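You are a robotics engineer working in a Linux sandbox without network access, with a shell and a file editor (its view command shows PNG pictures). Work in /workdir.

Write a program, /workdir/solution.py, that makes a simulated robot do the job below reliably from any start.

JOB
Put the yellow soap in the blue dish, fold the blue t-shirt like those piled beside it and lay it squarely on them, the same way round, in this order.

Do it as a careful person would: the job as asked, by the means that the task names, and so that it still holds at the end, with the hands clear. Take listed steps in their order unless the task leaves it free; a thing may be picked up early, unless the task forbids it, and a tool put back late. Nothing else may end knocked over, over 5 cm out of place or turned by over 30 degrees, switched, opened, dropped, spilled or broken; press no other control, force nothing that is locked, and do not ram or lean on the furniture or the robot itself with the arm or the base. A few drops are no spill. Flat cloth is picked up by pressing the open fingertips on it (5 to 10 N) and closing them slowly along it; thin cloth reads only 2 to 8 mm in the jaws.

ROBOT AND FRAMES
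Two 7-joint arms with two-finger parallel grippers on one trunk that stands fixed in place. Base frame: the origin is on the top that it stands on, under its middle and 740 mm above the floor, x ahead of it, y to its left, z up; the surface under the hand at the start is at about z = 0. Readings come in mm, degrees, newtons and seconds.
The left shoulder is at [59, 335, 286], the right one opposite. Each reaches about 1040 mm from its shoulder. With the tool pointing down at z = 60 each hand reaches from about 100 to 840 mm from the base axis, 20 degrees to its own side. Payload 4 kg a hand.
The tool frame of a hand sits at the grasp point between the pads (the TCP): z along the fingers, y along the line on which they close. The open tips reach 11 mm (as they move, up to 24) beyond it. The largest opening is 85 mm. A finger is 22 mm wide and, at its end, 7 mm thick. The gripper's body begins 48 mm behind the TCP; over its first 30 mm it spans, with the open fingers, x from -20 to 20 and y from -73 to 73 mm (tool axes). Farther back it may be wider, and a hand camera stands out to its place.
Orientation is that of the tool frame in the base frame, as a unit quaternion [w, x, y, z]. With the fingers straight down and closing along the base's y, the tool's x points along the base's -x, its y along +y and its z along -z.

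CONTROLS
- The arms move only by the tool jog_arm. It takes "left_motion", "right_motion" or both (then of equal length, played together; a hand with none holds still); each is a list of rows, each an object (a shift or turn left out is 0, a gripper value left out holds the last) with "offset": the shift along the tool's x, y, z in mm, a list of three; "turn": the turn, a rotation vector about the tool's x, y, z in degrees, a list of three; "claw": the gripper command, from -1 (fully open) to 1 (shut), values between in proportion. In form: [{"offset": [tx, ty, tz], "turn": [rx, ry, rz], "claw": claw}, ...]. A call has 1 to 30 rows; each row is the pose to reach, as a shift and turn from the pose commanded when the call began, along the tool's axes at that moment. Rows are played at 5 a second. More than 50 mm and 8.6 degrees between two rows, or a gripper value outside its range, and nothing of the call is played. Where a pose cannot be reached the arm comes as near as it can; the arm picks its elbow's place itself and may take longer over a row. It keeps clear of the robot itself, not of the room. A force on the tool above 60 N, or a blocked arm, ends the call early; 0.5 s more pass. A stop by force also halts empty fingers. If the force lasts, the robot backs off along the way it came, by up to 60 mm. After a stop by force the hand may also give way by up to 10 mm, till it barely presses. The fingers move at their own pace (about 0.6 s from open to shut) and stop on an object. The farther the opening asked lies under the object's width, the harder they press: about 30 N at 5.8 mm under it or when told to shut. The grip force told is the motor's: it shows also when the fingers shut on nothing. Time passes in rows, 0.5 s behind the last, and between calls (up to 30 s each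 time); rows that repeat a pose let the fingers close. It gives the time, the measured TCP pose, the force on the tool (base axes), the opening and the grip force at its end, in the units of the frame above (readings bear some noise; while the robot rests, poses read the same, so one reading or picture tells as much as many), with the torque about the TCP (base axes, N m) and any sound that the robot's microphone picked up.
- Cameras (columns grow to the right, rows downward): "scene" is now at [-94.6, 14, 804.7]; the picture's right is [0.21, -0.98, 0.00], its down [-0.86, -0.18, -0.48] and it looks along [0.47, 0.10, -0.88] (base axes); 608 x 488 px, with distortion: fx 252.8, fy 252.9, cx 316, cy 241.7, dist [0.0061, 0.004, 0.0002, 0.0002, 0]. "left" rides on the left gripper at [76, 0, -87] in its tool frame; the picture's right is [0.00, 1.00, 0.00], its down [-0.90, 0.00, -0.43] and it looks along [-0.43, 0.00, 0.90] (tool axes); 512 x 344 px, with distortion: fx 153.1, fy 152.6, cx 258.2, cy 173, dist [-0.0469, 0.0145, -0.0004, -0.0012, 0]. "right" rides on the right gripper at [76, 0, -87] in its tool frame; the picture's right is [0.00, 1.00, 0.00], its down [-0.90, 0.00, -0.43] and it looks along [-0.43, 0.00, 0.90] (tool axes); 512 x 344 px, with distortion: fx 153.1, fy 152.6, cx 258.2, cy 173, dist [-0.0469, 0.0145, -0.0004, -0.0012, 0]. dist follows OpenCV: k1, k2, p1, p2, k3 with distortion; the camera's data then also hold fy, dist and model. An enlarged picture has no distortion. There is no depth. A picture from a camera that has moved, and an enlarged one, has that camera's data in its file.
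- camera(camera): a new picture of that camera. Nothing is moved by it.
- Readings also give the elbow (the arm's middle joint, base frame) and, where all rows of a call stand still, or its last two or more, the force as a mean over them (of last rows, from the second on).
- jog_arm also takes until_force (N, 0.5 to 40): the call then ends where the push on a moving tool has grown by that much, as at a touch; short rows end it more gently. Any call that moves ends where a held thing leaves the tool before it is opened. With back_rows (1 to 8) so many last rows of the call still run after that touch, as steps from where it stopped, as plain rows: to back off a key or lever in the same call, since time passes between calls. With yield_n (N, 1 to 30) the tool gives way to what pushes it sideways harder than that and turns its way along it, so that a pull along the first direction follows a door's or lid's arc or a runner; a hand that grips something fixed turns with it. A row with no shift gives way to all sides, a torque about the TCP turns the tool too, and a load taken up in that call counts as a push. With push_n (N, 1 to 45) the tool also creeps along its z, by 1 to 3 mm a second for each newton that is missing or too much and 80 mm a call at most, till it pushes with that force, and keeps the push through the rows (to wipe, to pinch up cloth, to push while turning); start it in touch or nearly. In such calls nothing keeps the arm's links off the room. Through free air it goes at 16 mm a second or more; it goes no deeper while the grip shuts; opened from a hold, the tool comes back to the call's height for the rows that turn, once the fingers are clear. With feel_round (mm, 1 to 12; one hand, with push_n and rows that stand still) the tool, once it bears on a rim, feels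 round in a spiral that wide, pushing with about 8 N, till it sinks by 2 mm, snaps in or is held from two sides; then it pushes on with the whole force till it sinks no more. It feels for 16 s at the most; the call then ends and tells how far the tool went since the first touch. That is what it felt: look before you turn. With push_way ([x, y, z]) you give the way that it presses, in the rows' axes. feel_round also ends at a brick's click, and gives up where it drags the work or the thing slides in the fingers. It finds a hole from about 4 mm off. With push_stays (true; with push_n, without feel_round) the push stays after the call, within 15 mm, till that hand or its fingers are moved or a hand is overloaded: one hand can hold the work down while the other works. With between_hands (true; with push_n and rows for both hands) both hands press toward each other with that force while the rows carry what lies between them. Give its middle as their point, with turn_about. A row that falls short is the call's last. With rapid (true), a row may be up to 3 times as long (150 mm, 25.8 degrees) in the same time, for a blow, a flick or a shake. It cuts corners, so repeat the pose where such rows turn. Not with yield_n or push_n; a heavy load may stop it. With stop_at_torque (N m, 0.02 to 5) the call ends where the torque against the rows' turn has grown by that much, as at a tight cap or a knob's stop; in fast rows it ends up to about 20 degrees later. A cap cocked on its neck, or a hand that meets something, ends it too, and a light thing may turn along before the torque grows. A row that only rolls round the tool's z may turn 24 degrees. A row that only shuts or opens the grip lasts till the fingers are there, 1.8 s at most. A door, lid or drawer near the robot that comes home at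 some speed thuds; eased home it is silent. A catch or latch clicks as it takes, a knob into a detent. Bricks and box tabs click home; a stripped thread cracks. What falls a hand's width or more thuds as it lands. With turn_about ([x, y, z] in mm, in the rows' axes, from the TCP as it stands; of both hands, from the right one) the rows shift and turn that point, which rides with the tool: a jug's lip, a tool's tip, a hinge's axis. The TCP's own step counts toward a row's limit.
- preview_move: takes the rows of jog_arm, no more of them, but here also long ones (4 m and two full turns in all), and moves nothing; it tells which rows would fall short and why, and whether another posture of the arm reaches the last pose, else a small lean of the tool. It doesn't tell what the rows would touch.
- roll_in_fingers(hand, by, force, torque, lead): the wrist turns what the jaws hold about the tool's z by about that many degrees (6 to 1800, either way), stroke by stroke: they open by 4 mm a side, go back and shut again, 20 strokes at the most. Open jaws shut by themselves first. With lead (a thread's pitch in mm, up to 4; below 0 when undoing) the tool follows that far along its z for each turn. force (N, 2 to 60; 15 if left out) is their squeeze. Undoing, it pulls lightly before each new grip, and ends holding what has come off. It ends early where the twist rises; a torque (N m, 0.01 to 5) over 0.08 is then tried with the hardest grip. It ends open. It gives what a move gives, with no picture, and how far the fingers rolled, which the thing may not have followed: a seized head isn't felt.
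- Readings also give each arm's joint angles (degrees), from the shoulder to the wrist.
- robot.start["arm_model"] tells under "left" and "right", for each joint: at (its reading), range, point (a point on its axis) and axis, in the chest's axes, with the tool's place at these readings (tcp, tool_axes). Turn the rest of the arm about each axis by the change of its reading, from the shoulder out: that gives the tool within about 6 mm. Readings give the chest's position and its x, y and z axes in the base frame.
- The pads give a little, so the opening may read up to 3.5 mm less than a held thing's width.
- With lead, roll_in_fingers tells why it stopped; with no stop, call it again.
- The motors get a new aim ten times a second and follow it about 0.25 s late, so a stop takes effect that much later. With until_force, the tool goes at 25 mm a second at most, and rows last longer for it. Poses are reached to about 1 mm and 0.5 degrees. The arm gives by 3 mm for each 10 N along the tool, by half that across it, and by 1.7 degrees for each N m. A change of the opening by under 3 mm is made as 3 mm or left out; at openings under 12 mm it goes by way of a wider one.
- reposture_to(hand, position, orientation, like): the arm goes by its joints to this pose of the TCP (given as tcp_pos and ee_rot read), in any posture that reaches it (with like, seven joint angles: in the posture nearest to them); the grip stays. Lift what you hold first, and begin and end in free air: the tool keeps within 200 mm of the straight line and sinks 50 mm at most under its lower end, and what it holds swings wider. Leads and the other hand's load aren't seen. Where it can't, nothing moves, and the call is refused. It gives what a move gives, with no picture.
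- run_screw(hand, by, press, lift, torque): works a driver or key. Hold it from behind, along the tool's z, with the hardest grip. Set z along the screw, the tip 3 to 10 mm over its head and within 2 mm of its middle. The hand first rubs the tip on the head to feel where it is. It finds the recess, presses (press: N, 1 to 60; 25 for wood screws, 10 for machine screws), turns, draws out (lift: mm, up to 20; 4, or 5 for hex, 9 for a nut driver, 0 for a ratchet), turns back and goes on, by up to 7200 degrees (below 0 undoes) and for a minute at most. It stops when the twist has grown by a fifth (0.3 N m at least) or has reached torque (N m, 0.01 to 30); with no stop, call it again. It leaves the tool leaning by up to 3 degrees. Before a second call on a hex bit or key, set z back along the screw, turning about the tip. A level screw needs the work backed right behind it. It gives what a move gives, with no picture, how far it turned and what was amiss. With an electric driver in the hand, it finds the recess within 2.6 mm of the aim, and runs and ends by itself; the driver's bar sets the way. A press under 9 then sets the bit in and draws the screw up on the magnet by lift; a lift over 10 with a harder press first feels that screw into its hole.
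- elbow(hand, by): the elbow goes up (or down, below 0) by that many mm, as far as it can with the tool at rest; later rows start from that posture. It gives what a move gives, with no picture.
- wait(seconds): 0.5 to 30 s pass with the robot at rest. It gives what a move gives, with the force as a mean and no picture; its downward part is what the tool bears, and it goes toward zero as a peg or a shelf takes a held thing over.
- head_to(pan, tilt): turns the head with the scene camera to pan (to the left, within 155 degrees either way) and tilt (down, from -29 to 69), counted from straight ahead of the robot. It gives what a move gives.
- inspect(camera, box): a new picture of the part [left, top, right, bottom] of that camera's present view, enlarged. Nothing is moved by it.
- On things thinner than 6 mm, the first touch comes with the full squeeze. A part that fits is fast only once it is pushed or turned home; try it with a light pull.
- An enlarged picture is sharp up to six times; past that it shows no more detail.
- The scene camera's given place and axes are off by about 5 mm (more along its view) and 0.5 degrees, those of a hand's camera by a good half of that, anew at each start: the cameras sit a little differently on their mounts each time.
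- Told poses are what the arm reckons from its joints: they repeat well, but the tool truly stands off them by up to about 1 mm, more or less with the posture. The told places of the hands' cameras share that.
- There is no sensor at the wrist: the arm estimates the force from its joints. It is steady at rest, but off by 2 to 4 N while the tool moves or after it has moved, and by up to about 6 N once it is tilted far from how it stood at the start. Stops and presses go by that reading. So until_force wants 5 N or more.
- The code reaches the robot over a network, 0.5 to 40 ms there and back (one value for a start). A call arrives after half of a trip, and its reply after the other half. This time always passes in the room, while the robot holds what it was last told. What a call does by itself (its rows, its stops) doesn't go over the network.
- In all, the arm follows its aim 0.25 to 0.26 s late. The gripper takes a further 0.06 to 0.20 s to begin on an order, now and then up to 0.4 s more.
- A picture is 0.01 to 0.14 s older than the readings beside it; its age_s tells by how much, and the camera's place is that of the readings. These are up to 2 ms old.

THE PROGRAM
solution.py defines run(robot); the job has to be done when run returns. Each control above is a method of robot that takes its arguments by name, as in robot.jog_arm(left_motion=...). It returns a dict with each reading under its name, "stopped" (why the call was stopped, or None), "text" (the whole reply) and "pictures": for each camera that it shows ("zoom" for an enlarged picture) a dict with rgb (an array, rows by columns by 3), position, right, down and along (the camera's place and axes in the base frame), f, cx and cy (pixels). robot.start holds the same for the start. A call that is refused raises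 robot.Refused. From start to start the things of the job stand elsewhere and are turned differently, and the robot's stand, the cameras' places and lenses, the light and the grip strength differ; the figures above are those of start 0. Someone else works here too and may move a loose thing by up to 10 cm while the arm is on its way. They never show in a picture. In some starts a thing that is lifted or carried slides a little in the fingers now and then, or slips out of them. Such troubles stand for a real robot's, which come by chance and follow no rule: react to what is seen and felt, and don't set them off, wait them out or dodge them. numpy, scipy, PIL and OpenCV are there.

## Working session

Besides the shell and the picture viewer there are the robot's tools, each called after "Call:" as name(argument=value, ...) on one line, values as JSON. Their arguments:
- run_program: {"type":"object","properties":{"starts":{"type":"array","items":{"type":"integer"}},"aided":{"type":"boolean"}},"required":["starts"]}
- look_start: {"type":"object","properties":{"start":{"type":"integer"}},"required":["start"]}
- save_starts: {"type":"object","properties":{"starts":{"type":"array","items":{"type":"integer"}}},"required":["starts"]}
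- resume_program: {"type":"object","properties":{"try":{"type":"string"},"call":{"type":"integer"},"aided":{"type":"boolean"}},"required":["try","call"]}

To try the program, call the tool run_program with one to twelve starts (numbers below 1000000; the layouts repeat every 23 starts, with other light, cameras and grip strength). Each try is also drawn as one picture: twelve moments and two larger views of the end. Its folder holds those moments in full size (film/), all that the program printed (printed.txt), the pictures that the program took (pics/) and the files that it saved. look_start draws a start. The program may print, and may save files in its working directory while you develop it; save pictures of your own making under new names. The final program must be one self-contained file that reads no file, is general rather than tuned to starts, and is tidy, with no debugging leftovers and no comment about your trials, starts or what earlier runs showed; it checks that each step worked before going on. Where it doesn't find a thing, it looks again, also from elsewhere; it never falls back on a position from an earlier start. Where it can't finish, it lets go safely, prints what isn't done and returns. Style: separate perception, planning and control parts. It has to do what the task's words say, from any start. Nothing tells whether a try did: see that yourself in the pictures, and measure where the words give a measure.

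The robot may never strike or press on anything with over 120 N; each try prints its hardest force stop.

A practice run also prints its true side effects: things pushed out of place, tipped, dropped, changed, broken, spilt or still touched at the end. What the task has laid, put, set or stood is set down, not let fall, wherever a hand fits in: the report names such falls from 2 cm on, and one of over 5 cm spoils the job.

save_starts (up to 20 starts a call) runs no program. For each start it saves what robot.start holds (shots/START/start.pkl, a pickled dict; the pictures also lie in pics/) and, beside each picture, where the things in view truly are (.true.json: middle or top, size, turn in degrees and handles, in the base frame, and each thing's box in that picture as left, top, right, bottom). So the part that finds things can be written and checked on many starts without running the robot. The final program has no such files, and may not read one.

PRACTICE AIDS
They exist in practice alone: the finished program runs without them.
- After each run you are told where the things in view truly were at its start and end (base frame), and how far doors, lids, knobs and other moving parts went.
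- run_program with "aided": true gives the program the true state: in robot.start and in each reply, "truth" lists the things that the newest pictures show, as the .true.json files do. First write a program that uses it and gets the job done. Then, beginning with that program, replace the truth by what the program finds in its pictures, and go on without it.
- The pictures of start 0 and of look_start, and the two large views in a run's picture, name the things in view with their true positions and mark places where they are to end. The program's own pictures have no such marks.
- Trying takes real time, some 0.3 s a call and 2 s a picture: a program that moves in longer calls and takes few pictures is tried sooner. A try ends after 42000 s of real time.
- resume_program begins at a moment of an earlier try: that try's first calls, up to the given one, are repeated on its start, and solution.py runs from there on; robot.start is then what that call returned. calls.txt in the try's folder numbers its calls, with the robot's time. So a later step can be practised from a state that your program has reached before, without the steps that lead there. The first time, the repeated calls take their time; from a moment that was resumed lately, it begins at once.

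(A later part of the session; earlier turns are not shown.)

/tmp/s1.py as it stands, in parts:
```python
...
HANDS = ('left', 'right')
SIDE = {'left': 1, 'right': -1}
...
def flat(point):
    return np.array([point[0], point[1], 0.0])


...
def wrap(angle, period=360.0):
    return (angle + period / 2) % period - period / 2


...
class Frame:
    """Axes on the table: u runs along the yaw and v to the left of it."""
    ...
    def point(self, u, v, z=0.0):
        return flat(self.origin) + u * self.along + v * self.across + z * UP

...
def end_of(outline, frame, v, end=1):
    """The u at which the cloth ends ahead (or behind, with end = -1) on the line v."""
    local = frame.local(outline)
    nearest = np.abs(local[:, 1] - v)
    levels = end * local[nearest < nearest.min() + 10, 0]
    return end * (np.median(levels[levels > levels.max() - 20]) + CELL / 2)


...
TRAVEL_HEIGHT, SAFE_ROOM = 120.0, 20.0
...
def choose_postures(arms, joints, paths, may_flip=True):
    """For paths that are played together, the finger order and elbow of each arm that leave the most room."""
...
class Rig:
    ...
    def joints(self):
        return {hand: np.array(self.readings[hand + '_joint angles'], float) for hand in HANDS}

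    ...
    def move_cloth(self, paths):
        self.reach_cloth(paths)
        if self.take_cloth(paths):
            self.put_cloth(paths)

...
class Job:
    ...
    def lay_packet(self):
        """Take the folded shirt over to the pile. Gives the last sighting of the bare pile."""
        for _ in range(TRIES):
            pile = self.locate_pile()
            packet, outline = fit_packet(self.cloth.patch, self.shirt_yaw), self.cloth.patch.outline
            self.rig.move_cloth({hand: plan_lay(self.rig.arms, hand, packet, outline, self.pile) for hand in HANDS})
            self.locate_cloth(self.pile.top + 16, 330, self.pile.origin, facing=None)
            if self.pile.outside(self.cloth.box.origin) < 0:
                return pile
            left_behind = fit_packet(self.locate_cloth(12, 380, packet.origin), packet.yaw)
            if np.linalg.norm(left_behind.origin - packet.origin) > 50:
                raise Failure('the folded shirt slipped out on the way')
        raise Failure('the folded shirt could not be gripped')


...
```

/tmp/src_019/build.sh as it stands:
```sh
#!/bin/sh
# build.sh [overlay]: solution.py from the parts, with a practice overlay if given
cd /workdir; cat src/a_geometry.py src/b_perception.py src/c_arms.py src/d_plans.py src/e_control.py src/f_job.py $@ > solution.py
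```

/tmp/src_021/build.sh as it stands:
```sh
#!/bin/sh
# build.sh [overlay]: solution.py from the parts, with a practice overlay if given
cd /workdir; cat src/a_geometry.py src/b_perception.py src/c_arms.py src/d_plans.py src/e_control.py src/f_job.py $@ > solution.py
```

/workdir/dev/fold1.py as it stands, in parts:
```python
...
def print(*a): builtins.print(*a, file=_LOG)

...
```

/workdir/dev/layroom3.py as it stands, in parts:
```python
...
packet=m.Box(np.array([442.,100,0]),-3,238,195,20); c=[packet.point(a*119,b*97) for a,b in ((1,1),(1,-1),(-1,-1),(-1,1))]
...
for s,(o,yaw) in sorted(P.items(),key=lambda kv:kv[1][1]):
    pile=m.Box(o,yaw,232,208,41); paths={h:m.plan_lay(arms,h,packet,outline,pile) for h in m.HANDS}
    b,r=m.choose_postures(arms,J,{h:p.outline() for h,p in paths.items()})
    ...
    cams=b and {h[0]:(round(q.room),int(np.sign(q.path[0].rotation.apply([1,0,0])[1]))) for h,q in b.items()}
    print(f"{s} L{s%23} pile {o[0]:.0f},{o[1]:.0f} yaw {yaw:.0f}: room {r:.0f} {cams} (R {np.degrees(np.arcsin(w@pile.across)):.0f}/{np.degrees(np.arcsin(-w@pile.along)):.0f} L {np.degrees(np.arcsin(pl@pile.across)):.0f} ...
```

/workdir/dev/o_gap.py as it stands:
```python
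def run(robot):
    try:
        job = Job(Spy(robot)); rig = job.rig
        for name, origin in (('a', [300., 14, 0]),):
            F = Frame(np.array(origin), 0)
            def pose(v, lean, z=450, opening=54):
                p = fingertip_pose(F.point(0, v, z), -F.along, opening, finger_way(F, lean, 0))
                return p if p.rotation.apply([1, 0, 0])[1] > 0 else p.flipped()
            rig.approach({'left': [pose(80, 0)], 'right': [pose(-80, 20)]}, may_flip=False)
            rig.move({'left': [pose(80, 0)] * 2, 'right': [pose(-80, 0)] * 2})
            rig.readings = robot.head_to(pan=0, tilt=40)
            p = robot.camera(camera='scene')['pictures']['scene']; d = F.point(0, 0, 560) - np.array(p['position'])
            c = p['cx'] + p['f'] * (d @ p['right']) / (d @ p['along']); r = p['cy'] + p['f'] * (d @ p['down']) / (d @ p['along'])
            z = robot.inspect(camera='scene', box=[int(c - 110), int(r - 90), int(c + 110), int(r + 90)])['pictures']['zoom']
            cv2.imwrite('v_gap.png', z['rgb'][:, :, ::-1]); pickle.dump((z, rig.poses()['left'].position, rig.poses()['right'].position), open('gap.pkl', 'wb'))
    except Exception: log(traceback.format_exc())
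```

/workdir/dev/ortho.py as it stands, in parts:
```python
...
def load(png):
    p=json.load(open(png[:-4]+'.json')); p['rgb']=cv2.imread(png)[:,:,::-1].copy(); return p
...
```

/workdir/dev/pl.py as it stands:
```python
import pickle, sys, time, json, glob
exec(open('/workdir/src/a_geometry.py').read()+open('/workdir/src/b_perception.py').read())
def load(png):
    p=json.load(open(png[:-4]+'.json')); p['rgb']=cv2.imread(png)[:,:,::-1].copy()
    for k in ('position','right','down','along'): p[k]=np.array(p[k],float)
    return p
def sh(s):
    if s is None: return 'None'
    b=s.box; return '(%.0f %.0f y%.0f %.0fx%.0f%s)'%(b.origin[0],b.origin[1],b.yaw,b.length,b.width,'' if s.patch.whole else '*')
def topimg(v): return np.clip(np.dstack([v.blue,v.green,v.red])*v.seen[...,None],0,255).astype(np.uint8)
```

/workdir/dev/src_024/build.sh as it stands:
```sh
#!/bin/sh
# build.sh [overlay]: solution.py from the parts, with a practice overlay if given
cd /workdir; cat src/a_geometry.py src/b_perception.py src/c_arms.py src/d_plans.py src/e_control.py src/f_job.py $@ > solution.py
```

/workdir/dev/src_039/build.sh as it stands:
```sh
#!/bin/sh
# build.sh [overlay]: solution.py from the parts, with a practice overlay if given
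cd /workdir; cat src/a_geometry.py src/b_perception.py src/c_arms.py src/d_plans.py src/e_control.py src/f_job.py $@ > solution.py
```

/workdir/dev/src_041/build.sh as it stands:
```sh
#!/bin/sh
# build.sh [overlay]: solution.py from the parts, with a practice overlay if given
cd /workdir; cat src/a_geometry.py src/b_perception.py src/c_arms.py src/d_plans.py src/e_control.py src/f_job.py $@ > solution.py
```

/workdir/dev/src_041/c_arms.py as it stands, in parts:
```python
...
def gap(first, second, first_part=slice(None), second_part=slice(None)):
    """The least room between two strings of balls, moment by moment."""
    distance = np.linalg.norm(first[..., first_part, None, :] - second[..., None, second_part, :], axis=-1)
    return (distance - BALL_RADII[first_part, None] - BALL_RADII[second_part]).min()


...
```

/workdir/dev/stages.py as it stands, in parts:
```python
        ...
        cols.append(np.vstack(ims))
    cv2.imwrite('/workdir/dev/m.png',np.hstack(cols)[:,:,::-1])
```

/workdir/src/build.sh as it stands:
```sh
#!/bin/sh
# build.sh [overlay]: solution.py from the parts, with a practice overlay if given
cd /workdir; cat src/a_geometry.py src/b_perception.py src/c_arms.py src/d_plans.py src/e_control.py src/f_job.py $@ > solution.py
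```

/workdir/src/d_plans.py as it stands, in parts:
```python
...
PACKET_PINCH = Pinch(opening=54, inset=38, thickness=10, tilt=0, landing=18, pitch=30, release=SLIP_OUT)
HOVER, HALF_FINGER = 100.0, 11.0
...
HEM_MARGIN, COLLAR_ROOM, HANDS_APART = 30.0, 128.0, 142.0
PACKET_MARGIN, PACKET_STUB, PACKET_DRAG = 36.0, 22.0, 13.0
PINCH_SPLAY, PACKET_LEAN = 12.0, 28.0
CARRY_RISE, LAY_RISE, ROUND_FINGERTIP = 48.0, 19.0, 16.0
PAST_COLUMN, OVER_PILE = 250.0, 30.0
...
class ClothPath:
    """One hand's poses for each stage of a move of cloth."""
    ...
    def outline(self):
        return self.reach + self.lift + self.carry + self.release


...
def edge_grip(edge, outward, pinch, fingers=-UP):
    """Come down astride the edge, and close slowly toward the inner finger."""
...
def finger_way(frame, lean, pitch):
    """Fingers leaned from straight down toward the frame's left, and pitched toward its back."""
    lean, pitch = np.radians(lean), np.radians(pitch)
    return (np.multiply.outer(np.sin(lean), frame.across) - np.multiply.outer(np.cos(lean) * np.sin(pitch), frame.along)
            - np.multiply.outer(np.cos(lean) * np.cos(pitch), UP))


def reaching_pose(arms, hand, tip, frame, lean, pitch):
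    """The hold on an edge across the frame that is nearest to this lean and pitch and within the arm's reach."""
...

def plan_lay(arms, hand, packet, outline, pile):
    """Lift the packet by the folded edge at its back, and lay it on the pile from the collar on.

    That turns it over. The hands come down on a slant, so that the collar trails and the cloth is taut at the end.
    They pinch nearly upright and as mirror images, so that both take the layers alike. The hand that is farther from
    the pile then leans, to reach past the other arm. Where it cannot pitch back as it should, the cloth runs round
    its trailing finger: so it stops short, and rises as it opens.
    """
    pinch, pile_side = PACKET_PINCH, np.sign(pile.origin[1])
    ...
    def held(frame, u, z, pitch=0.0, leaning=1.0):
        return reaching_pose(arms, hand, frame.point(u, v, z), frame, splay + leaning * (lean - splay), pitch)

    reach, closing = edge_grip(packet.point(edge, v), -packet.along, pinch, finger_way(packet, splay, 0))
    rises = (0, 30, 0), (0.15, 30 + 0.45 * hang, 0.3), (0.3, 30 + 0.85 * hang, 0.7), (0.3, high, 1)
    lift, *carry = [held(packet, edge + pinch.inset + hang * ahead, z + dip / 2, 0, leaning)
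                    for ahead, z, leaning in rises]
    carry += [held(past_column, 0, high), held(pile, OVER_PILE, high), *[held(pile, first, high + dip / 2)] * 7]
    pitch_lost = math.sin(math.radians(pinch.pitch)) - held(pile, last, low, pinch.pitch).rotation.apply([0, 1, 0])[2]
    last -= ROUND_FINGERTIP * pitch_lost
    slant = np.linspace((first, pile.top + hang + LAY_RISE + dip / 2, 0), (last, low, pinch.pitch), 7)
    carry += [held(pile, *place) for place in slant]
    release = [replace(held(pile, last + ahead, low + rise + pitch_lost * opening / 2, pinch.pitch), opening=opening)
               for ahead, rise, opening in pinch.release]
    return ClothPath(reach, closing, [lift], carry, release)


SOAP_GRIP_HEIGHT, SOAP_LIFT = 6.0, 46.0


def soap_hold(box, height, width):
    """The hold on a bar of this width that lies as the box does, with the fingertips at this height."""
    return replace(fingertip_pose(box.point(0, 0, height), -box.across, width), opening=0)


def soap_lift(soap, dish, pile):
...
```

```bash
cd /workdir; src/build.sh; d=$(ls -d runs/*_start0 | tail -1); echo $d; cat $d/log.txt | cut -c1-300; python - <<E
import pickle, numpy as np, cv2
z,L,R=pickle.load(open('$d/gap.pkl','rb')); im=z['rgb'][:,:,::-1].copy(); print(im.shape,L,R,z['position'])
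s=1000/im.shape[1]; im=cv2.resize(im,None,fx=s,fy=s,interpolation=cv2.INTER_CUBIC)
def px(q):
    d=np.array(q)-z['position']; return (int(s*(z['cx']+z['f']*(d@z['right'])/(d@z['along']))),int(s*(z['cy']+z['f']*(d@z['down'])/(d@z['along']))))
for h in (87,):
    for v in range(0,170,10):
        p=px(R+[0,v,h]); cv2.circle(im,p,2,(0,0,255),-1)
        if v%20==0: cv2.putText(im,str(v),(p[0]-10,p[1]+18),0,0.45,(0,255,0),1)
cv2.imwrite('dev/m.png',im)
E
```

```text
runs/048_start0
1 jog t=4.1 real=11 R[300, -73, 468] F[-1, 2, -1] w=54.4 g=0.1 E285 
2 rep t=10.4 real=26 R[300, -73, 468] F[0, 3, -1] w=54.4 g=0.0 E285 
3 jog t=15.2 real=45 L[300, 94, 470] F[1, 1, -1] w=54.4 g=0.0 E85 
4 rep t=18.6 real=55 L[300, 94, 470] F[2, -1, 0] w=54.4 g=0.0 E118 
5 jog t=19.9 real=62 L[300, 94, 470] F[2, 0, 0] w=54.4 g=0.1 R[299, -66, 469] F[-1, 0, 2] w=54.4 g=0.1 E118 
(486, 608, 3) [299.9  93.9 469.6] [299.2 -66.  469.2] [-72.2  -0.  833.8]
```

View /workdir/dev/m.png

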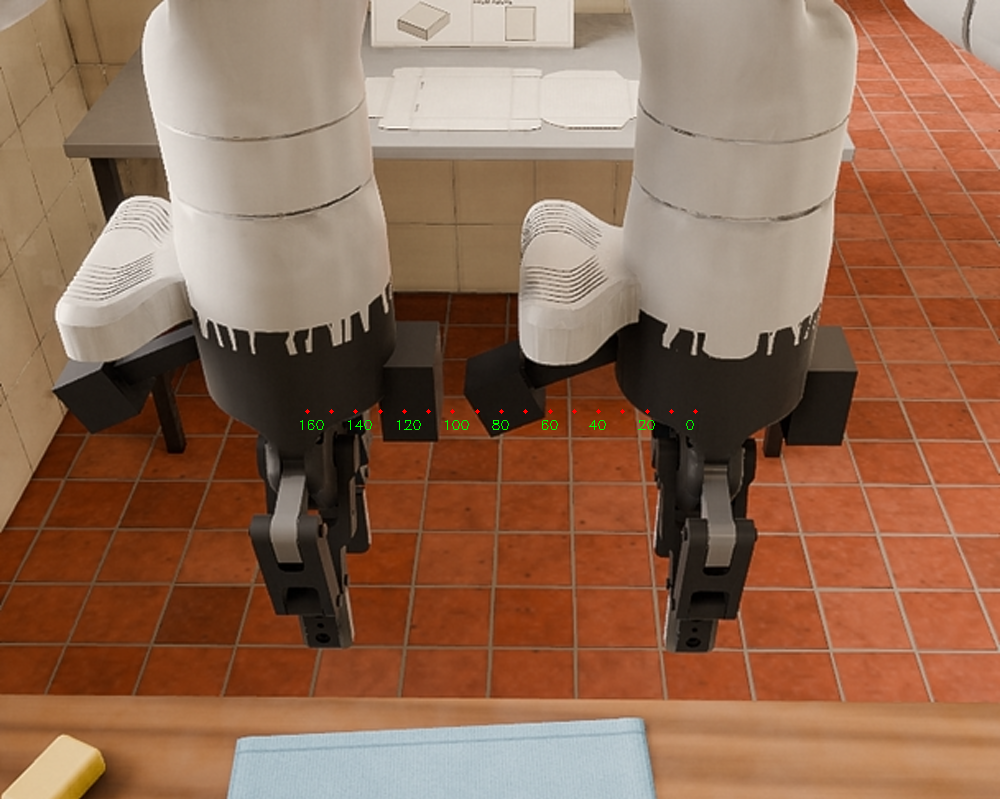

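```bash
cd /workdir; cat dev/o_v11.py | head -20; python dev/shape.py 040; cat dev/asym.py | head -30
```

```text
TABLE = {}
for ks, v in (((69, 12, 63), (24., 28.)), ((36, 73, 74, 10, 8), (47., 28.)), ((65, 0, 2, 16), (56., 36.))):
    for k in ks: TABLE[k] = dict(PACKET_MARGIN=v[0], PACKET_LEAN=v[1])
def which(robot):
    for s in TABLE:
        st = pickle.load(open(f'/workdir/shots/{s}/start.pkl', 'rb'))
        if np.allclose(st['pictures']['scene']['position'], robot.start['pictures']['scene']['position'], atol=0.3) and np.allclose(st['left_tcp_pos'], robot.start['left_tcp_pos'], atol=1): return s
V = {}
_init = Job.__init__
def init(self, robot): _init(self, robot); V['job'] = self
Job.__init__ = init
def state(rig, name):
    if 'Fake' in type(rig.robot.r).__name__: return
    T = tips(rig); F = V['job'].pile
    zoom_at(rig, name, (T['left'] + T['right']) / 2 - 110 * UP, 70); snap(rig, name + 'R', 'right')
    t = TRUTH.get('blue t-shirt'); L = lambda q: rr([*F.local(np.array(q)), q[2]])
    if t and 'neck' in t: log('STATE', name, 'tips', *[L(T[h]) for h in HANDS], 'centre', L(t['centre']), 'neck', L(t['neck']), 'own', *map(L, t['own_corners']), 'top', t['top_z'])
def put_cloth(self, paths):
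    stage = self.stage(paths, 'carry')
040 0    194    204    216     18      4      0     10     88     10     14      3
040 10    192    204    214      2     20     -5     10     88     13     25      1
040 12    203    213    225     14      8      0      9     88     15     23     13
040 16    189    215    219     23      7      3      6     89      8     11      5
040 2    190    199    207      7     10     -0      5     89      9     14     -5
040 36    203    218    227     19      5      2      8     88     10     14     13
040 63    192    213    230     17     21     -5     14     85      8     14     14
040 65    181    190    191      5      5     -1      4     90     15     18    -23
040 69    187    199    204     14      3      1      9     88      5      6     -4
040 73    199    203    209     10      0      1      6     88     14     25     -2
040 74    171    253    245     26     48     11     14     87     28    -15     39
040 8    184    193    207     13     10     -2     11     87     10     17     -9
         wfold   wmid   wcol flareR flareL   skew  stick   fill   edge   dlen   dwid
mean     190.4  208.7  216.2   14.0   11.8    0.5    8.9   88.0   12.2   13.6    3.6
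sd         8.7   15.7   13.5    6.7   12.4    4.0    3.1    1.1    5.6   10.4   14.5

"""asym.py RUNS: left/right asymmetry of the hem corners on the table and on the pile"""
import sys, glob, pickle, re
sys.path.insert(0,'/workdir/dev')
from cl import *
for run in sys.argv[1:]:
  T=[]
  for d in sorted(glob.glob(f'/workdir/runs/{run}_start*')):
    fs=sorted(glob.glob(d+'/cloth*.pkl'),key=lambda f:int(f.split('cloth')[-1][:-4]))
    D=[pickle.load(open(f,'rb')) for f in fs]; k=[i for i,x in enumerate(D) if x['height']>40]
    if not k or k[0]!=5: continue
    pi=D[5]['truth']['folded red t-shirt']; P=Box(flat(pi['centre']),pi['yaw']-90,233,210,41); row=[int(d.split('start')[-1]),P.yaw]
    for j in (4,5):
        t=D[j]['truth']['blue t-shirt']; patch=cloth_patch(TopView(D[j]['picture'],D[j]['balls'],D[j]['height']))
        F=P if j==5 else fit_packet(patch,0); O=F.local(np.array(t['own_corners'])); ne=F.local(np.array(t['neck'])); s=1 if j==4 else -1
        row+=[O[0,1],O[1,1],s*(O[0,0]-O[1,0]),s*O[:2,0].mean(),ne[1],s*ne[0]]
        if j==5:
            o=F.local(patch.outline); far=lambda v:o[(np.abs(o[:,1]-v)<15)&(o[:,0]>0),0].mean(); near=lambda sg:o[sg*o[:,1]>20,0].min()
            row+=[far(65),far(-65),near(1),near(-1)]
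    T.append(row)
    if '-v' in os.environ.get('V',''): print(run,*[f'{x:6.0f}' for x in row])
  T=np.array(T); print('   ',*[f'{k:>6}' for k in 'start yaw hemR hemL Rlong hemu neckv necku hemR hemL Rlong hemu neckv necku farL farR nearL nearR'.split()]); print(run,*[f'{x:6.1f}' for x in T.mean(0)]); print('sd ',*[f'{x:6.1f}' for x in T.std(0)])
```

```bash
cd /workdir; python - <<'E'
p='src/d_plans.py'; s=open(p).read()
s=s.replace("PACKET_MARGIN, PACKET_STUB, PACKET_DRAG = 36.0, 22.0, 13.0\nPINCH_SPLAY, PACKET_LEAN = 12.0, 28.0","PACKET_MARGIN, PACKET_STUB, PACKET_DRAG = 34.0, 22.0, 13.0\nUPRIGHT_LEANS, CRAMPED_LEANS = (0.0, 28.0), (17.0, 38.0)")
a=s.index("def plan_lay("); b=s.index("    pitch_lost = ")
s=s[:a]+'''def plan_lay(arms, hand, packet, outline, pile, leans):
    """Lift the packet by the folded edge at its back, and lay it on the pile from the collar on.

    That turns it over. The hands come down on a slant, so that the collar trails and the cloth is taut at the end.
    The hand that is farther from the pile goes from its first lean to its second as it lifts, to reach past the
    other arm. Where it cannot pitch back as it should, the cloth runs round its trailing finger: so it stops short,
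    and rises as it opens.
    """
    pinch, pile_side = PACKET_PINCH, np.sign(pile.origin[1])
    first_lean, lean = (0.0, 0.0) if SIDE[hand] == pile_side else pile_side * np.array(leans)
    v, dip = SIDE[hand] * (packet.width / 2 - PACKET_MARGIN), HALF_FINGER * math.sin(math.radians(abs(lean)))
    edge, hang = end_of(outline, packet, v, -1), packet.length - PACKET_STUB
    high, low = pile.top + hang + CARRY_RISE + dip / 2, pile.top + pinch.landing + dip
    first, last = -packet.length / 2 - PACKET_DRAG, packet.length / 2 - PACKET_STUB
    past_column = Frame(flat(arms['left'].shoulder) * [1, pile_side, 0] + [PAST_COLUMN, 0, 0],
                        packet.yaw + wrap(pile.yaw - packet.yaw) / 2)

    def held(frame, u, z, pitch=0.0, leaned=1.0):
        return reaching_pose(arms, hand, frame.point(u, v, z), frame, first_lean + leaned * (lean - first_lean), pitch)

    reach, closing = edge_grip(packet.point(edge, v), -packet.along, pinch, finger_way(packet, first_lean, 0))
    lifted = 30 + dip / 2
    rising = (0, lifted, 0), (0.15, lifted + 0.45 * hang, 0.3), (0.3, lifted + 0.85 * hang, 0.7), (0.3, high, 1)
    lift, *carry = [held(packet, edge + pinch.inset + hang * ahead, z, 0, leaned) for ahead, z, leaned in rising]
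    carry += [held(past_column, 0, high), held(pile, OVER_PILE, high), *[held(pile, first, high)] * 7]
'''+s[b:]
s=s.replace("slant = np.linspace((first, pile.top + hang + LAY_RISE + dip / 2, 0)","slant = np.linspace((first, high - CARRY_RISE + LAY_RISE, 0)")
s=s.replace('''    return ClothPath(reach, closing, [lift], carry, release)

''','''    return ClothPath(reach, closing, [lift], carry, release)


def choose_lay(arms, joints, packet, outline, pile):
    """Upright fingers take the layers most evenly, but need room for both cameras to face outward."""
    upright, cramped = ({hand: plan_lay(arms, hand, packet, outline, pile, leans) for hand in HANDS}
                        for leans in (UPRIGHT_LEANS, CRAMPED_LEANS))
    _, room = choose_postures(arms, joints, {hand: path.outline() for hand, path in upright.items()})
    return upright if room > SAFE_ROOM else cramped

''')
open(p,'w').write(s)
p='src/f_job.py'; s=open(p).read()
s=s.replace("self.rig.move_cloth({hand: plan_lay(self.rig.arms, hand, packet, outline, self.pile) for hand in HANDS})","self.rig.move_cloth(choose_lay(self.rig.arms, self.rig.joints(), packet, outline, self.pile))")
open(p,'w').write(s)
p='dev/layroom3.py'; s=open(p).read()
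s=s.replace("paths={h:m.plan_lay(arms,h,packet,outline,pile) for h in m.HANDS}","paths=m.choose_lay(arms,J,packet,outline,pile)")
s=s.replace("room {r:.0f} {cams}","pinch {np.degrees(np.arcsin(paths['right'].reach[-1].rotation.apply(m.UP)@packet.across)):.0f} room {r:.0f} {cams}")
open(p,'w').write(s)
E
src/build.sh; cp solution.py /tmp/s1.py; awk 'length>120' solution.py; (python dev/layroom3.py /tmp/s1.py > /tmp/r1.txt & (cd /tmp/f; python /workdir/dev/fake3.py 3 2>&1 | tail -5; python /workdir/dev/fake3.py 18 2>&1 | tail -5); wait); cat /tmp/r1.txt
```

```text
3 time 307 [111, 148, 189, 228, 287] calls 103 repostures 30 cpu 15 back (-115, 6) wide (752, 95) low (216, 95) []
18 time 310 [111, 149, 190, 228, 289] calls 103 repostures 30 cpu 16 back (-50, 2) wide (757, 96) low (237, 88) []
220 L13 pile 253,561 yaw -32: pinch 17 room 11 {'l': (61, 1), 'r': (95, 1)} (R 38/23 L -0/30)
219 L12 pile 242,545 yaw -23: pinch 17 room 11 {'l': (61, 1), 'r': (95, 1)} (R 38/23 L -0/30)
210 L3 pile 266,539 yaw -22: pinch 17 room 11 {'l': (61, 1), 'r': (95, 1)} (R 38/23 L -0/30)
222 L15 pile 269,561 yaw -21: pinch 17 room 11 {'l': (61, 1), 'r': (94, 1)} (R 38/23 L 0/30)
213 L6 pile 266,516 yaw -16: pinch 17 room 11 {'l': (61, 1), 'r': (95, 1)} (R 38/23 L -0/30)
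209 L2 pile 268,545 yaw -14: pinch 17 room 11 {'l': (61, 1), 'r': (95, 1)} (R 38/23 L -0/30)
205 L21 pile 209,525 yaw -10: pinch 17 room 11 {'l': (61, 1), 'r': (95, 1)} (R 38/23 L 0/30)
211 L4 pile 226,540 yaw -9: pinch 17 room 11 {'l': (61, 1), 'r': (95, 1)} (R 38/23 L 0/30)
214 L7 pile 265,472 yaw -7: pinch 17 room 11 {'l': (61, 1), 'r': (95, 1)} (R 38/23 L 0/30)
223 L16 pile 227,518 yaw -7: pinch 17 room 11 {'l': (61, 1), 'r': (95, 1)} (R 38/23 L -0/30)
200 L16 pile 225,518 yaw -6: pinch 17 room 11 {'l': (61, 1), 'r': (95, 1)} (R 38/23 L 0/30)
216 L9 pile 250,516 yaw -4: pinch 0 room 21 {'l': (61, 1), 'r': (21, -1)} (R 32/22 L -0/30)
206 L22 pile 248,487 yaw -4: pinch 17 room 20 {'l': (61, 1), 'r': (20, -1)} (R 38/23 L -0/30)
204 L20 pile 206,520 yaw -1: pinch 17 room 11 {'l': (61, 1), 'r': (95, 1)} (R 38/23 L 0/30)
217 L10 pile 215,532 yaw -0: pinch 17 room 11 {'l': (61, 1), 'r': (95, 1)} (R 38/23 L 0/30)
207 L0 pile 195,527 yaw 3: pinch 17 room 11 {'l': (61, 1), 'r': (95, 1)} (R 38/23 L -0/30)
218 L11 pile 252,531 yaw 4: pinch 0 room 33 {'l': (61, 1), 'r': (33, -1)} (R 40/14 L 0/30)
208 L1 pile 230,549 yaw 8: pinch 0 room 27 {'l': (61, 1), 'r': (30, -1)} (R 40/8 L -0/30)
202 L18 pile 236,543 yaw 10: pinch 0 room 38 {'l': (61, 1), 'r': (38, -1)} (R 40/5 L -0/30)
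215 L8 pile 260,533 yaw 13: pinch 0 room 38 {'l': (61, 1), 'r': (48, -1)} (R 40/0 L -0/30)
221 L14 pile 216,527 yaw 14: pinch 0 room 31 {'l': (61, 1), 'r': (31, -1)} (R 38/5 L -0/30)
203 L19 pile 246,544 yaw 14: pinch 0 room 38 {'l': (61, 1), 'r': (49, -1)} (R 40/-2 L 0/30)
201 L17 pile 246,553 yaw 22: pinch 0 room 39 {'l': (61, 1), 'r': (68, -1)} (R 42/-9 L -0/30)
212 L5 pile 248,545 yaw 31: pinch 0 room 39 {'l': (61, 1), 'r': (76, -1)} (R 38/-17 L 0/30)
```

```bash
cd /workdir; python - <<'E'
p='src/d_plans.py'; s=open(p).read()
s=s.replace("PACKET_MARGIN, PACKET_STUB, PACKET_DRAG = 34.0, 22.0, 13.0","PACKET_MARGIN, PACKET_SPAN, PACKET_STUB, PACKET_DRAG = 34.0, 128.0, 22.0, 13.0")
s=s.replace("""    v, dip = SIDE[hand] * (packet.width / 2 - PACKET_MARGIN), HALF_FINGER * math.sin(math.radians(abs(lean)))
""","""    dip = HALF_FINGER * math.sin(math.radians(abs(lean)))
    v = SIDE[hand] * max(packet.width / 2 - PACKET_MARGIN, PACKET_SPAN / 2)
""")
open(p,'w').write(s)
E
src/build.sh; cp solution.py dev/solution_049.py; cp -r src dev/src_049; md5sum solution.py; awk 'length>120' solution.py; cd /tmp/f; (python /workdir/dev/fake3.py 22 2>&1 | tail -2 & python /workdir/dev/fake3.py 1 2>&1 | tail -2; wait); cd /workdir; md5sum solution.py
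```

```text
4b5bbb60b52645722b6fd6bb5bc90ef4  solution.py
                          ~~~~^^^^^^^^^^^^^^^^^^^^^^^^^^^^^^^^^^^^^^^
FileNotFoundError: [Errno 2] No such file or directory: '/workdir/shots/22/start.pkl'
1 time 311 [111, 149, 190, 228, 289] calls 103 repostures 30 cpu 15 back (-50, 2) wide (752, 96) low (231, 95) []
4b5bbb60b52645722b6fd6bb5bc90ef4  solution.py
```

Call:
run_program(starts=[248,249,250,251,252,253,254,255,256,257,258,259])

```text
start 248: the program ran to its end; ended at 368 s after 124 calls; force stops 0; side effects: none; picture: runs/049_start248/film.png
truly, at the start (base frame, mm): yellow soap middle [520.0, 395.0, 15.0], turned 102.0 degrees; stain soap dish top [495.0, 570.0, 4.0], turned 90.0 degrees; blue t-shirt middle [301.0, 69.0, 2.0], its own corners (two of the hem, then the upper outer ends) [[547.0, 269.0, 2.0], [573.0, -94.0, 3.0], [193.0, -213.0, 3.0], [155.0, 334.0, 3.0]], the middle of its top edge [78.0, 54.0, 2.0], 100% lying open; blue dish middle [495.0, 570.0, 11.0], turned 90.0 degrees; folded red t-shirt middle [238.0, 541.0, 31.0], turned 101.0 degrees; folded white t-shirt middle [235.0, 543.0, 10.0], turned 98.0 degrees
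truly, at the end (base frame, mm): yellow soap middle [496.0, 568.0, 19.0], turned -180.0 degrees; stain soap dish top [495.0, 570.0, 4.0], turned 90.0 degrees; blue t-shirt middle [248.0, 544.0, 56.0], its own corners (two of the hem, then the upper outer ends) [[176.0, 487.0, 51.0], [152.0, 579.0, 46.0], [204.0, 484.0, 67.0], [191.0, 589.0, 56.0]], the middle of its top edge [115.0, 524.0, 38.0], 28% lying open; folded red t-shirt middle [238.0, 541.0, 31.0], turned 101.0 degrees; blue dish middle [495.0, 570.0, 11.0], turned 90.0 degrees; folded white t-shirt middle [235.0, 543.0, 10.0], turned 98.0 degrees

start 249: the program ran to its end; ended at 377 s after 137 calls; force stops 0; side effects: none; picture: runs/049_start249/film.png
truly, at the start (base frame, mm): yellow soap middle [530.0, 360.0, 15.0], turned 65.0 degrees; stain soap dish top [495.0, 570.0, 4.0], turned 90.0 degrees; blue t-shirt middle [301.0, 69.0, 2.0], its own corners (two of the hem, then the upper outer ends) [[547.0, 270.0, 2.0], [573.0, -94.0, 3.0], [194.0, -213.0, 3.0], [155.0, 334.0, 3.0]], the middle of its top edge [78.0, 54.0, 2.0], 100% lying open; blue dish middle [495.0, 570.0, 11.0], turned 90.0 degrees; folded red t-shirt middle [248.0, 544.0, 31.0], turned 105.0 degrees; folded white t-shirt middle [246.0, 546.0, 10.0], turned 103.0 degrees
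truly, at the end (base frame, mm): yellow soap middle [495.0, 570.0, 19.0], turned 180.0 degrees; stain soap dish top [495.0, 570.0, 4.0], turned 90.0 degrees; blue t-shirt middle [256.0, 546.0, 55.0], its own corners (two of the hem, then the upper outer ends) [[168.0, 473.0, 48.0], [147.0, 560.0, 49.0], [208.0, 497.0, 70.0], [203.0, 578.0, 55.0]], the middle of its top edge [132.0, 511.0, 41.0], 28% lying open; folded red t-shirt middle [248.0, 544.0, 31.0], turned 105.0 degrees; blue dish middle [495.0, 570.0, 11.0], turned 90.0 degrees; folded white t-shirt middle [246.0, 546.0, 10.0], turned 103.0 degrees

start 250: the program ran to its end; ended at 211 s after 87 calls; force stops 0; side effects: none; picture: runs/049_start250/film.png
truly, at the start (base frame, mm): yellow soap middle [452.0, 440.0, 15.0], turned 101.0 degrees; stain soap dish top [495.0, 570.0, 4.0], turned 90.0 degrees; blue t-shirt middle [301.0, 69.0, 2.0], its own corners (two of the hem, then the upper outer ends) [[547.0, 270.0, 2.0], [573.0, -94.0, 3.0], [194.0, -213.0, 3.0], [155.0, 334.0, 3.0]], the middle of its top edge [78.0, 54.0, 2.0], 100% lying open; blue dish middle [495.0, 570.0, 11.0], turned 90.0 degrees; folded red t-shirt middle [205.0, 520.0, 31.0], turned 89.0 degrees; folded white t-shirt middle [208.0, 529.0, 10.0], turned 87.0 degrees
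truly, at the end (base frame, mm): yellow soap middle [497.0, 569.0, 19.0], turned -180.0 degrees; stain soap dish top [496.0, 570.0, 4.0], turned 90.0 degrees; blue t-shirt middle [301.0, 69.0, 2.0], its own corners (two of the hem, then the upper outer ends) [[547.0, 270.0, 2.0], [573.0, -94.0, 3.0], [194.0, -213.0, 3.0], [155.0, 334.0, 3.0]], the middle of its top edge [78.0, 54.0, 2.0], 100% lying open; blue dish middle [496.0, 570.0, 11.0], turned 90.0 degrees; folded red t-shirt middle [205.0, 520.0, 31.0], turned 89.0 degrees; folded white t-shirt middle [208.0, 529.0, 10.0], turned 87.0 degrees
Not done: putting the soap in the dish, folding the t-shirt, laying the t-shirt squarely on the pile (the soap was not found).

start 251: the program ran to its end; ended at 365 s after 121 calls; force stops 0; side effects: none; picture: runs/049_start251/film.png
truly, at the start (base frame, mm): yellow soap middle [493.0, 418.0, 15.0], turned 85.0 degrees; stain soap dish top [495.0, 570.0, 4.0], turned 90.0 degrees; blue t-shirt middle [301.0, 69.0, 2.0], its own corners (two of the hem, then the upper outer ends) [[547.0, 269.0, 2.0], [573.0, -94.0, 3.0], [193.0, -213.0, 3.0], [155.0, 334.0, 3.0]], the middle of its top edge [78.0, 54.0, 2.0], 100% lying open; blue dish middle [495.0, 570.0, 11.0], turned 90.0 degrees; folded red t-shirt middle [207.0, 522.0, 31.0], turned 81.0 degrees; folded white t-shirt middle [210.0, 537.0, 10.0], turned 78.0 degrees
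truly, at the end (base frame, mm): yellow soap middle [492.0, 570.0, 19.0], turned 180.0 degrees; stain soap dish top [493.0, 570.0, 4.0], turned 90.0 degrees; blue t-shirt middle [212.0, 519.0, 56.0], its own corners (two of the hem, then the upper outer ends) [[90.0, 486.0, 48.0], [130.0, 573.0, 54.0], [163.0, 492.0, 68.0], [163.0, 562.0, 55.0]], the middle of its top edge [91.0, 548.0, 42.0], 27% lying open; blue dish middle [493.0, 570.0, 11.0], turned 90.0 degrees; folded red t-shirt middle [207.0, 522.0, 31.0], turned 81.0 degrees; folded white t-shirt middle [210.0, 537.0, 10.0], turned 78.0 degrees

start 252: the program ran to its end; ended at 360 s after 121 calls; force stops 0; side effects: none; picture: runs/049_start252/film.png
truly, at the start (base frame, mm): yellow soap middle [470.0, 406.0, 15.0], turned 125.0 degrees; stain soap dish top [495.0, 570.0, 4.0], turned 90.0 degrees; blue t-shirt middle [301.0, 69.0, 2.0], its own corners (two of the hem, then the upper outer ends) [[547.0, 270.0, 2.0], [573.0, -94.0, 3.0], [194.0, -213.0, 3.0], [155.0, 334.0, 3.0]], the middle of its top edge [78.0, 54.0, 2.0], 100% lying open; blue dish middle [495.0, 570.0, 11.0], turned 90.0 degrees; folded red t-shirt middle [249.0, 484.0, 31.0], turned 87.0 degrees; folded white t-shirt middle [251.0, 495.0, 10.0], turned 84.0 degrees
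truly, at the end (base frame, mm): yellow soap middle [493.0, 572.0, 19.0], turned -180.0 degrees; stain soap dish top [495.0, 570.0, 4.0], turned 90.0 degrees; blue t-shirt middle [253.0, 483.0, 57.0], its own corners (two of the hem, then the upper outer ends) [[141.0, 434.0, 48.0], [177.0, 535.0, 51.0], [200.0, 437.0, 65.0], [203.0, 534.0, 62.0]], the middle of its top edge [128.0, 494.0, 40.0], 26% lying open; folded red t-shirt middle [249.0, 484.0, 31.0], turned 87.0 degrees; folded white t-shirt middle [251.0, 495.0, 10.0], turned 84.0 degrees; blue dish middle [495.0, 570.0, 11.0], turned 90.0 degrees

start 253: the program ran to its end; ended at 355 s after 123 calls; force stops 0; side effects: none; picture: runs/049_start253/film.png
truly, at the start (base frame, mm): yellow soap middle [492.0, 411.0, 15.0], turned 65.0 degrees; stain soap dish top [495.0, 570.0, 4.0], turned 90.0 degrees; blue t-shirt middle [301.0, 69.0, 2.0], its own corners (two of the hem, then the upper outer ends) [[547.0, 269.0, 2.0], [573.0, -94.0, 3.0], [193.0, -213.0, 3.0], [155.0, 334.0, 3.0]], the middle of its top edge [78.0, 54.0, 2.0], 100% lying open; blue dish middle [495.0, 570.0, 11.0], turned 90.0 degrees; folded red t-shirt middle [199.0, 526.0, 31.0], turned 95.0 degrees; folded white t-shirt middle [197.0, 531.0, 10.0], turned 92.0 degrees
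truly, at the end (base frame, mm): yellow soap middle [495.0, 572.0, 19.0], turned 180.0 degrees; stain soap dish top [495.0, 570.0, 4.0], turned 90.0 degrees; blue t-shirt middle [205.0, 524.0, 55.0], its own corners (two of the hem, then the upper outer ends) [[81.0, 450.0, 48.0], [87.0, 583.0, 46.0], [170.0, 478.0, 64.0], [152.0, 569.0, 59.0]], the middle of its top edge [88.0, 524.0, 43.0], 27% lying open; blue dish middle [495.0, 570.0, 11.0], turned 90.0 degrees; folded red t-shirt middle [199.0, 526.0, 31.0], turned 95.0 degrees; folded white t-shirt middle [197.0, 531.0, 10.0], turned 92.0 degrees

start 254: the program ran to its end; ended at 345 s after 121 calls; force stops 0; side effects: none; picture: runs/049_start254/film.png
truly, at the start (base frame, mm): yellow soap middle [456.0, 457.0, 15.0], turned 105.0 degrees; stain soap dish top [495.0, 570.0, 4.0], turned 90.0 degrees; blue t-shirt middle [301.0, 69.0, 2.0], its own corners (two of the hem, then the upper outer ends) [[547.0, 270.0, 2.0], [573.0, -94.0, 3.0], [194.0, -213.0, 3.0], [155.0, 334.0, 3.0]], the middle of its top edge [78.0, 54.0, 2.0], 100% lying open; blue dish middle [495.0, 570.0, 11.0], turned 90.0 degrees; folded red t-shirt middle [230.0, 545.0, 31.0], turned 98.0 degrees; folded white t-shirt middle [228.0, 548.0, 10.0], turned 96.0 degrees
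truly, at the end (base frame, mm): yellow soap middle [495.0, 568.0, 19.0], turned -180.0 degrees; stain soap dish top [495.0, 570.0, 4.0], turned 90.0 degrees; blue t-shirt middle [239.0, 542.0, 57.0], its own corners (two of the hem, then the upper outer ends) [[137.0, 477.0, 46.0], [143.0, 590.0, 47.0], [190.0, 488.0, 70.0], [196.0, 579.0, 51.0]], the middle of its top edge [122.0, 499.0, 43.0], 26% lying open; folded red t-shirt middle [230.0, 545.0, 31.0], turned 98.0 degrees; blue dish middle [495.0, 570.0, 11.0], turned 90.0 degrees; folded white t-shirt middle [228.0, 548.0, 10.0], turned 96.0 degrees

start 255: the program ran to its end; ended at 342 s after 121 calls; force stops 0; side effects: none; picture: runs/049_start255/film.png
truly, at the start (base frame, mm): yellow soap middle [479.0, 376.0, 15.0], turned 100.0 degrees; stain soap dish top [495.0, 570.0, 4.0], turned 90.0 degrees; blue t-shirt middle [301.0, 69.0, 2.0], its own corners (two of the hem, then the upper outer ends) [[547.0, 269.0, 2.0], [573.0, -94.0, 3.0], [193.0, -213.0, 3.0], [155.0, 334.0, 3.0]], the middle of its top edge [78.0, 54.0, 2.0], 100% lying open; blue dish middle [495.0, 570.0, 11.0], turned 90.0 degrees; folded red t-shirt middle [266.0, 541.0, 31.0], turned 76.0 degrees; folded white t-shirt middle [270.0, 552.0, 10.0], turned 73.0 degrees
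truly, at the end (base frame, mm): yellow soap middle [493.0, 570.0, 19.0], turned -180.0 degrees; stain soap dish top [494.0, 570.0, 4.0], turned 90.0 degrees; blue t-shirt middle [276.0, 539.0, 54.0], its own corners (two of the hem, then the upper outer ends) [[146.0, 524.0, 50.0], [184.0, 602.0, 53.0], [219.0, 504.0, 60.0], [240.0, 601.0, 53.0]], the middle of its top edge [156.0, 564.0, 45.0], 27% lying open; folded red t-shirt middle [266.0, 541.0, 31.0], turned 76.0 degrees; folded white t-shirt middle [270.0, 552.0, 10.0], turned 73.0 degrees; blue dish middle [494.0, 570.0, 11.0], turned 90.0 degrees

start 256: the program ran to its end; ended at 361 s after 121 calls; force stops 0; side effects: none; picture: runs/049_start256/film.png
truly, at the start (base frame, mm): yellow soap middle [528.0, 432.0, 15.0], turned 123.0 degrees; stain soap dish top [495.0, 570.0, 4.0], turned 90.0 degrees; blue t-shirt middle [301.0, 69.0, 2.0], its own corners (two of the hem, then the upper outer ends) [[547.0, 270.0, 2.0], [573.0, -94.0, 3.0], [194.0, -213.0, 3.0], [155.0, 334.0, 3.0]], the middle of its top edge [78.0, 54.0, 2.0], 100% lying open; blue dish middle [495.0, 570.0, 11.0], turned 90.0 degrees; folded red t-shirt middle [264.0, 534.0, 31.0], turned 68.0 degrees; folded white t-shirt middle [269.0, 538.0, 10.0], turned 66.0 degrees
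truly, at the end (base frame, mm): yellow soap middle [491.0, 569.0, 19.0], turned 179.0 degrees; stain soap dish top [493.0, 570.0, 4.0], turned 90.0 degrees; blue t-shirt middle [266.0, 531.0, 54.0], its own corners (two of the hem, then the upper outer ends) [[133.0, 515.0, 45.0], [198.0, 630.0, 47.0], [201.0, 514.0, 63.0], [233.0, 581.0, 47.0]], the middle of its top edge [146.0, 568.0, 40.0], 28% lying open; folded red t-shirt middle [264.0, 534.0, 31.0], turned 68.0 degrees; folded white t-shirt middle [269.0, 538.0, 10.0], turned 66.0 degrees; blue dish middle [493.0, 570.0, 11.0], turned 90.0 degrees

start 257: the program ran to its end; ended at 356 s after 122 calls; force stops 0; side effects: none; picture: runs/049_start257/film.png
truly, at the start (base frame, mm): yellow soap middle [401.0, 341.0, 15.0], turned 95.0 degrees; stain soap dish top [495.0, 570.0, 4.0], turned 90.0 degrees; blue t-shirt middle [301.0, 69.0, 2.0], its own corners (two of the hem, then the upper outer ends) [[547.0, 269.0, 2.0], [573.0, -94.0, 3.0], [193.0, -213.0, 3.0], [155.0, 334.0, 3.0]], the middle of its top edge [78.0, 54.0, 2.0], 100% lying open; blue dish middle [495.0, 570.0, 11.0], turned 90.0 degrees; folded red t-shirt middle [231.0, 537.0, 31.0], turned 82.0 degrees; folded white t-shirt middle [234.0, 552.0, 10.0], turned 79.0 degrees
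truly, at the end (base frame, mm): yellow soap middle [496.0, 569.0, 19.0], turned 180.0 degrees; stain soap dish top [495.0, 570.0, 4.0], turned 90.0 degrees; blue t-shirt middle [240.0, 541.0, 55.0], its own corners (two of the hem, then the upper outer ends) [[130.0, 518.0, 57.0], [141.0, 605.0, 45.0], [172.0, 510.0, 66.0], [198.0, 605.0, 56.0]], the middle of its top edge [121.0, 566.0, 43.0], 26% lying open; folded red t-shirt middle [231.0, 537.0, 31.0], turned 82.0 degrees; blue dish middle [495.0, 570.0, 11.0], turned 90.0 degrees; folded white t-shirt middle [234.0, 552.0, 10.0], turned 79.0 degrees

start 258: the program ran to its end; ended at 376 s after 136 calls; force stops 0; side effects: none; picture: runs/049_start258/film.png
truly, at the start (base frame, mm): yellow soap middle [496.0, 413.0, 15.0], turned 75.0 degrees; stain soap dish top [495.0, 570.0, 4.0], turned 90.0 degrees; blue t-shirt middle [301.0, 69.0, 2.0], its own corners (two of the hem, then the upper outer ends) [[547.0, 270.0, 2.0], [573.0, -94.0, 3.0], [194.0, -213.0, 3.0], [155.0, 334.0, 3.0]], the middle of its top edge [78.0, 54.0, 2.0], 100% lying open; blue dish middle [495.0, 570.0, 11.0], turned 90.0 degrees; folded red t-shirt middle [248.0, 542.0, 31.0], turned 122.0 degrees; folded white t-shirt middle [246.0, 550.0, 10.0], turned 119.0 degrees
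truly, at the end (base frame, mm): yellow soap middle [493.0, 570.0, 19.0], turned 180.0 degrees; stain soap dish top [494.0, 570.0, 4.0], turned 90.0 degrees; blue t-shirt middle [254.0, 546.0, 55.0], its own corners (two of the hem, then the upper outer ends) [[183.0, 444.0, 47.0], [143.0, 533.0, 54.0], [237.0, 482.0, 60.0], [182.0, 568.0, 57.0]], the middle of its top edge [145.0, 485.0, 42.0], 26% lying open; folded red t-shirt middle [248.0, 542.0, 31.0], turned 122.0 degrees; blue dish middle [494.0, 570.0, 11.0], turned 90.0 degrees; folded white t-shirt middle [246.0, 550.0, 10.0], turned 119.0 degrees

start 259: the program ran to its end; ended at 213 s after 83 calls; force stops 0; side effects: none; picture: runs/049_start259/film.png
truly, at the start (base frame, mm): yellow soap middle [500.0, 337.0, 15.0], turned 95.0 degrees; stain soap dish top [495.0, 570.0, 4.0], turned 90.0 degrees; blue t-shirt middle [301.0, 69.0, 2.0], its own corners (two of the hem, then the upper outer ends) [[547.0, 270.0, 2.0], [573.0, -94.0, 3.0], [194.0, -213.0, 3.0], [155.0, 334.0, 3.0]], the middle of its top edge [78.0, 54.0, 2.0], 100% lying open; folded red t-shirt middle [268.0, 514.0, 31.0], turned 75.0 degrees; folded white t-shirt middle [272.0, 524.0, 10.0], turned 72.0 degrees; blue dish middle [495.0, 570.0, 11.0], turned 90.0 degrees
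truly, at the end (base frame, mm): yellow soap middle [497.0, 569.0, 19.0], turned -180.0 degrees; stain soap dish top [496.0, 570.0, 4.0], turned 90.0 degrees; blue t-shirt middle [301.0, 69.0, 2.0], its own corners (two of the hem, then the upper outer ends) [[547.0, 270.0, 2.0], [573.0, -94.0, 3.0], [194.0, -213.0, 3.0], [155.0, 334.0, 3.0]], the middle of its top edge [78.0, 54.0, 2.0], 100% lying open; folded red t-shirt middle [268.0, 514.0, 31.0], turned 75.0 degrees; folded white t-shirt middle [272.0, 524.0, 10.0], turned 72.0 degrees; blue dish middle [496.0, 570.0, 11.0], turned 90.0 degrees
Not done: putting the soap in the dish, folding the t-shirt, laying the t-shirt squarely on the pile (the soap was not found).
```

```bash
cd /workdir; for s in 250 259; do ls runs/049_start$s/pics/*.png | xargs -n1 basename | tr '\n' ' '; echo; done; sed -n 40,70p runs/049_start250/calls.txt | cut -c1-120; cat dev/mont.py; cat dev/soapf.py | head -40
```

```text
000_left.png 000_right.png 000_scene.png 010_left.png 014_left.png 025_left.png 031_left.png 035_left.png 037_left.png 040_left.png 047_left.png 054_left.png 058_left.png 060_left.png 062_left.png 065_left.png 069_left.png 072_left.png 079_right.png 083_right.png 089_left.png 093_left.png 097_left.png 100_left.png 106_right.png 110_right.png 
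000_left.png 000_right.png 000_scene.png 009_left.png 013_left.png 024_left.png 030_left.png 034_left.png 036_left.png 040_left.png 046_left.png 054_left.png 056_left.png 058_left.png 061_left.png 063_left.png 067_left.png 073_right.png 077_right.png 081_right.png 087_left.png 091_left.png 095_left.png 100_right.png 104_right.png 
40 109.2 s camera
41 111.2 s jog_arm
42 112.1 s reposture_to
43 112.1 s camera
44 114.1 s jog_arm
45 114.1 s camera
46 116.1 s jog_arm
47 116.1 s camera
48 117.9 s jog_arm
49 118.0 s camera
50 120.6 s jog_arm
51 125.3 s reposture_to
52 125.3 s camera
53 128.2 s jog_arm
54 130.8 s reposture_to
55 130.8 s camera
56 133.3 s jog_arm
57 134.5 s reposture_to
58 138.8 s jog_arm
59 140.7 s reposture_to
60 140.7 s camera
61 145.7 s jog_arm
62 151.5 s reposture_to
63 151.5 s camera
64 153.8 s jog_arm
65 156.2 s reposture_to
66 159.7 s jog_arm
67 166.2 s reposture_to
68 166.2 s camera
69 169.6 s jog_arm
70 177.1 s reposture_to
import sys
from PIL import Image, ImageDraw
def mont(files, out, cols=3, w=None):
    ims=[Image.open(f).convert('RGB') for f in files]
    if w: ims=[i.resize((w,int(i.height*w/i.width)),Image.LANCZOS) for i in ims]
    W=max(i.width for i in ims); H=max(i.height for i in ims)
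    rows=(len(ims)+cols-1)//cols
    M=Image.new('RGB',(W*min(cols,len(ims)),H*rows))
    for k,(i,f) in enumerate(zip(ims,files)):
        ImageDraw.Draw(i).text((3,3),f.split('/')[-1],fill=(0,255,0))
        M.paste(i,(W*(k%cols),H*(k//cols)))
    M.save(out)
if __name__=='__main__':
    mont(sys.argv[3:],'/workdir/dev/m.png',int(sys.argv[1]),int(sys.argv[2]))
exec(open('/workdir/dev/pl.py').read())
np.set_printoptions(suppress=True,linewidth=200)
def cands(view):
    pale = (view.greenness > -0.19) & (view.blueness < 0.02) & (view.green > np.median(view.green[view.seen]))
    for patch in view.patches(drop_thin(pale, 10), 1500):
        around = grow(patch.mask, 36) & ~grow(patch.mask, 16) & view.seen
        patch = view.sharpen(patch, view.green + view.red - np.maximum(4 * (view.blue - view.red), 0), 4)
        box = patch.box(view.height)
        if (25 < box.width < 72 and 45 < box.length < 115 and patch.area > 0.64 * box.length * box.width
                and (around & (view.redness > RED)).sum() < 0.45 * around.sum()):
            ring = grow(patch.mask, 20) & ~grow(patch.mask, 8) & view.seen
            g = np.median(view.green[patch.mask])
            yield box, patch.whole, g, np.median(view.greenness[patch.mask]), np.median(view.blueness[patch.mask]), np.percentile(view.red[ring], [50]) / np.median(view.red[patch.mask]), np.percentile(view.green[ring], [50, 75]) / g, pale[ring].mean(), g / np.median(view.green[view.seen])
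def truth(s):
    T={}
    for c in ['scene','left','right']:
        for t in json.load(open(f'/workdir/shots/{s%23}/pics/000_{c}.true.json'))['things']: T[t['name']]=t
    return T
rows=[]
for d in sys.argv[1:]:
    s=int(d.split('start')[1]); T=truth(s); c=np.array(T['yellow soap']['centre'][:2])
    for f in sorted(glob.glob(f'{d}/pics/*t.png'))[2:]:
        p=load(f)
        if 'dist' not in p: continue
        for b,whole,g,gr,bl,rr_,rg,pr,rel in cands(TopView(p,[],SOAP_TOP)):
            kind='true' if np.linalg.norm(b.origin[:2]-c)<25 else 'dish' if np.linalg.norm(b.origin[:2]-[495,570])<40 else 'FALSE'
            rows.append((kind,f,b,whole,g,gr,bl,*rr_,*rg,pr,rel))
for k in ('true','dish'):
    A=np.array([r[4:] for r in rows if r[0]==k]); print(k,len(A),'\n',np.round(np.percentile(A,[0,5,50,95,100],axis=0),2))
for r in rows:
    if r[0]=='FALSE' and 'start12' not in r[1] and r[-3]<0.88: print(r[1][5:],sh(Sighting(r[2],Patch(None,None,r[3]),None)) if 0 else np.round([*r[2].origin[:2],r[2].length,r[2].width]),r[3],np.round(r[4:],2))
```

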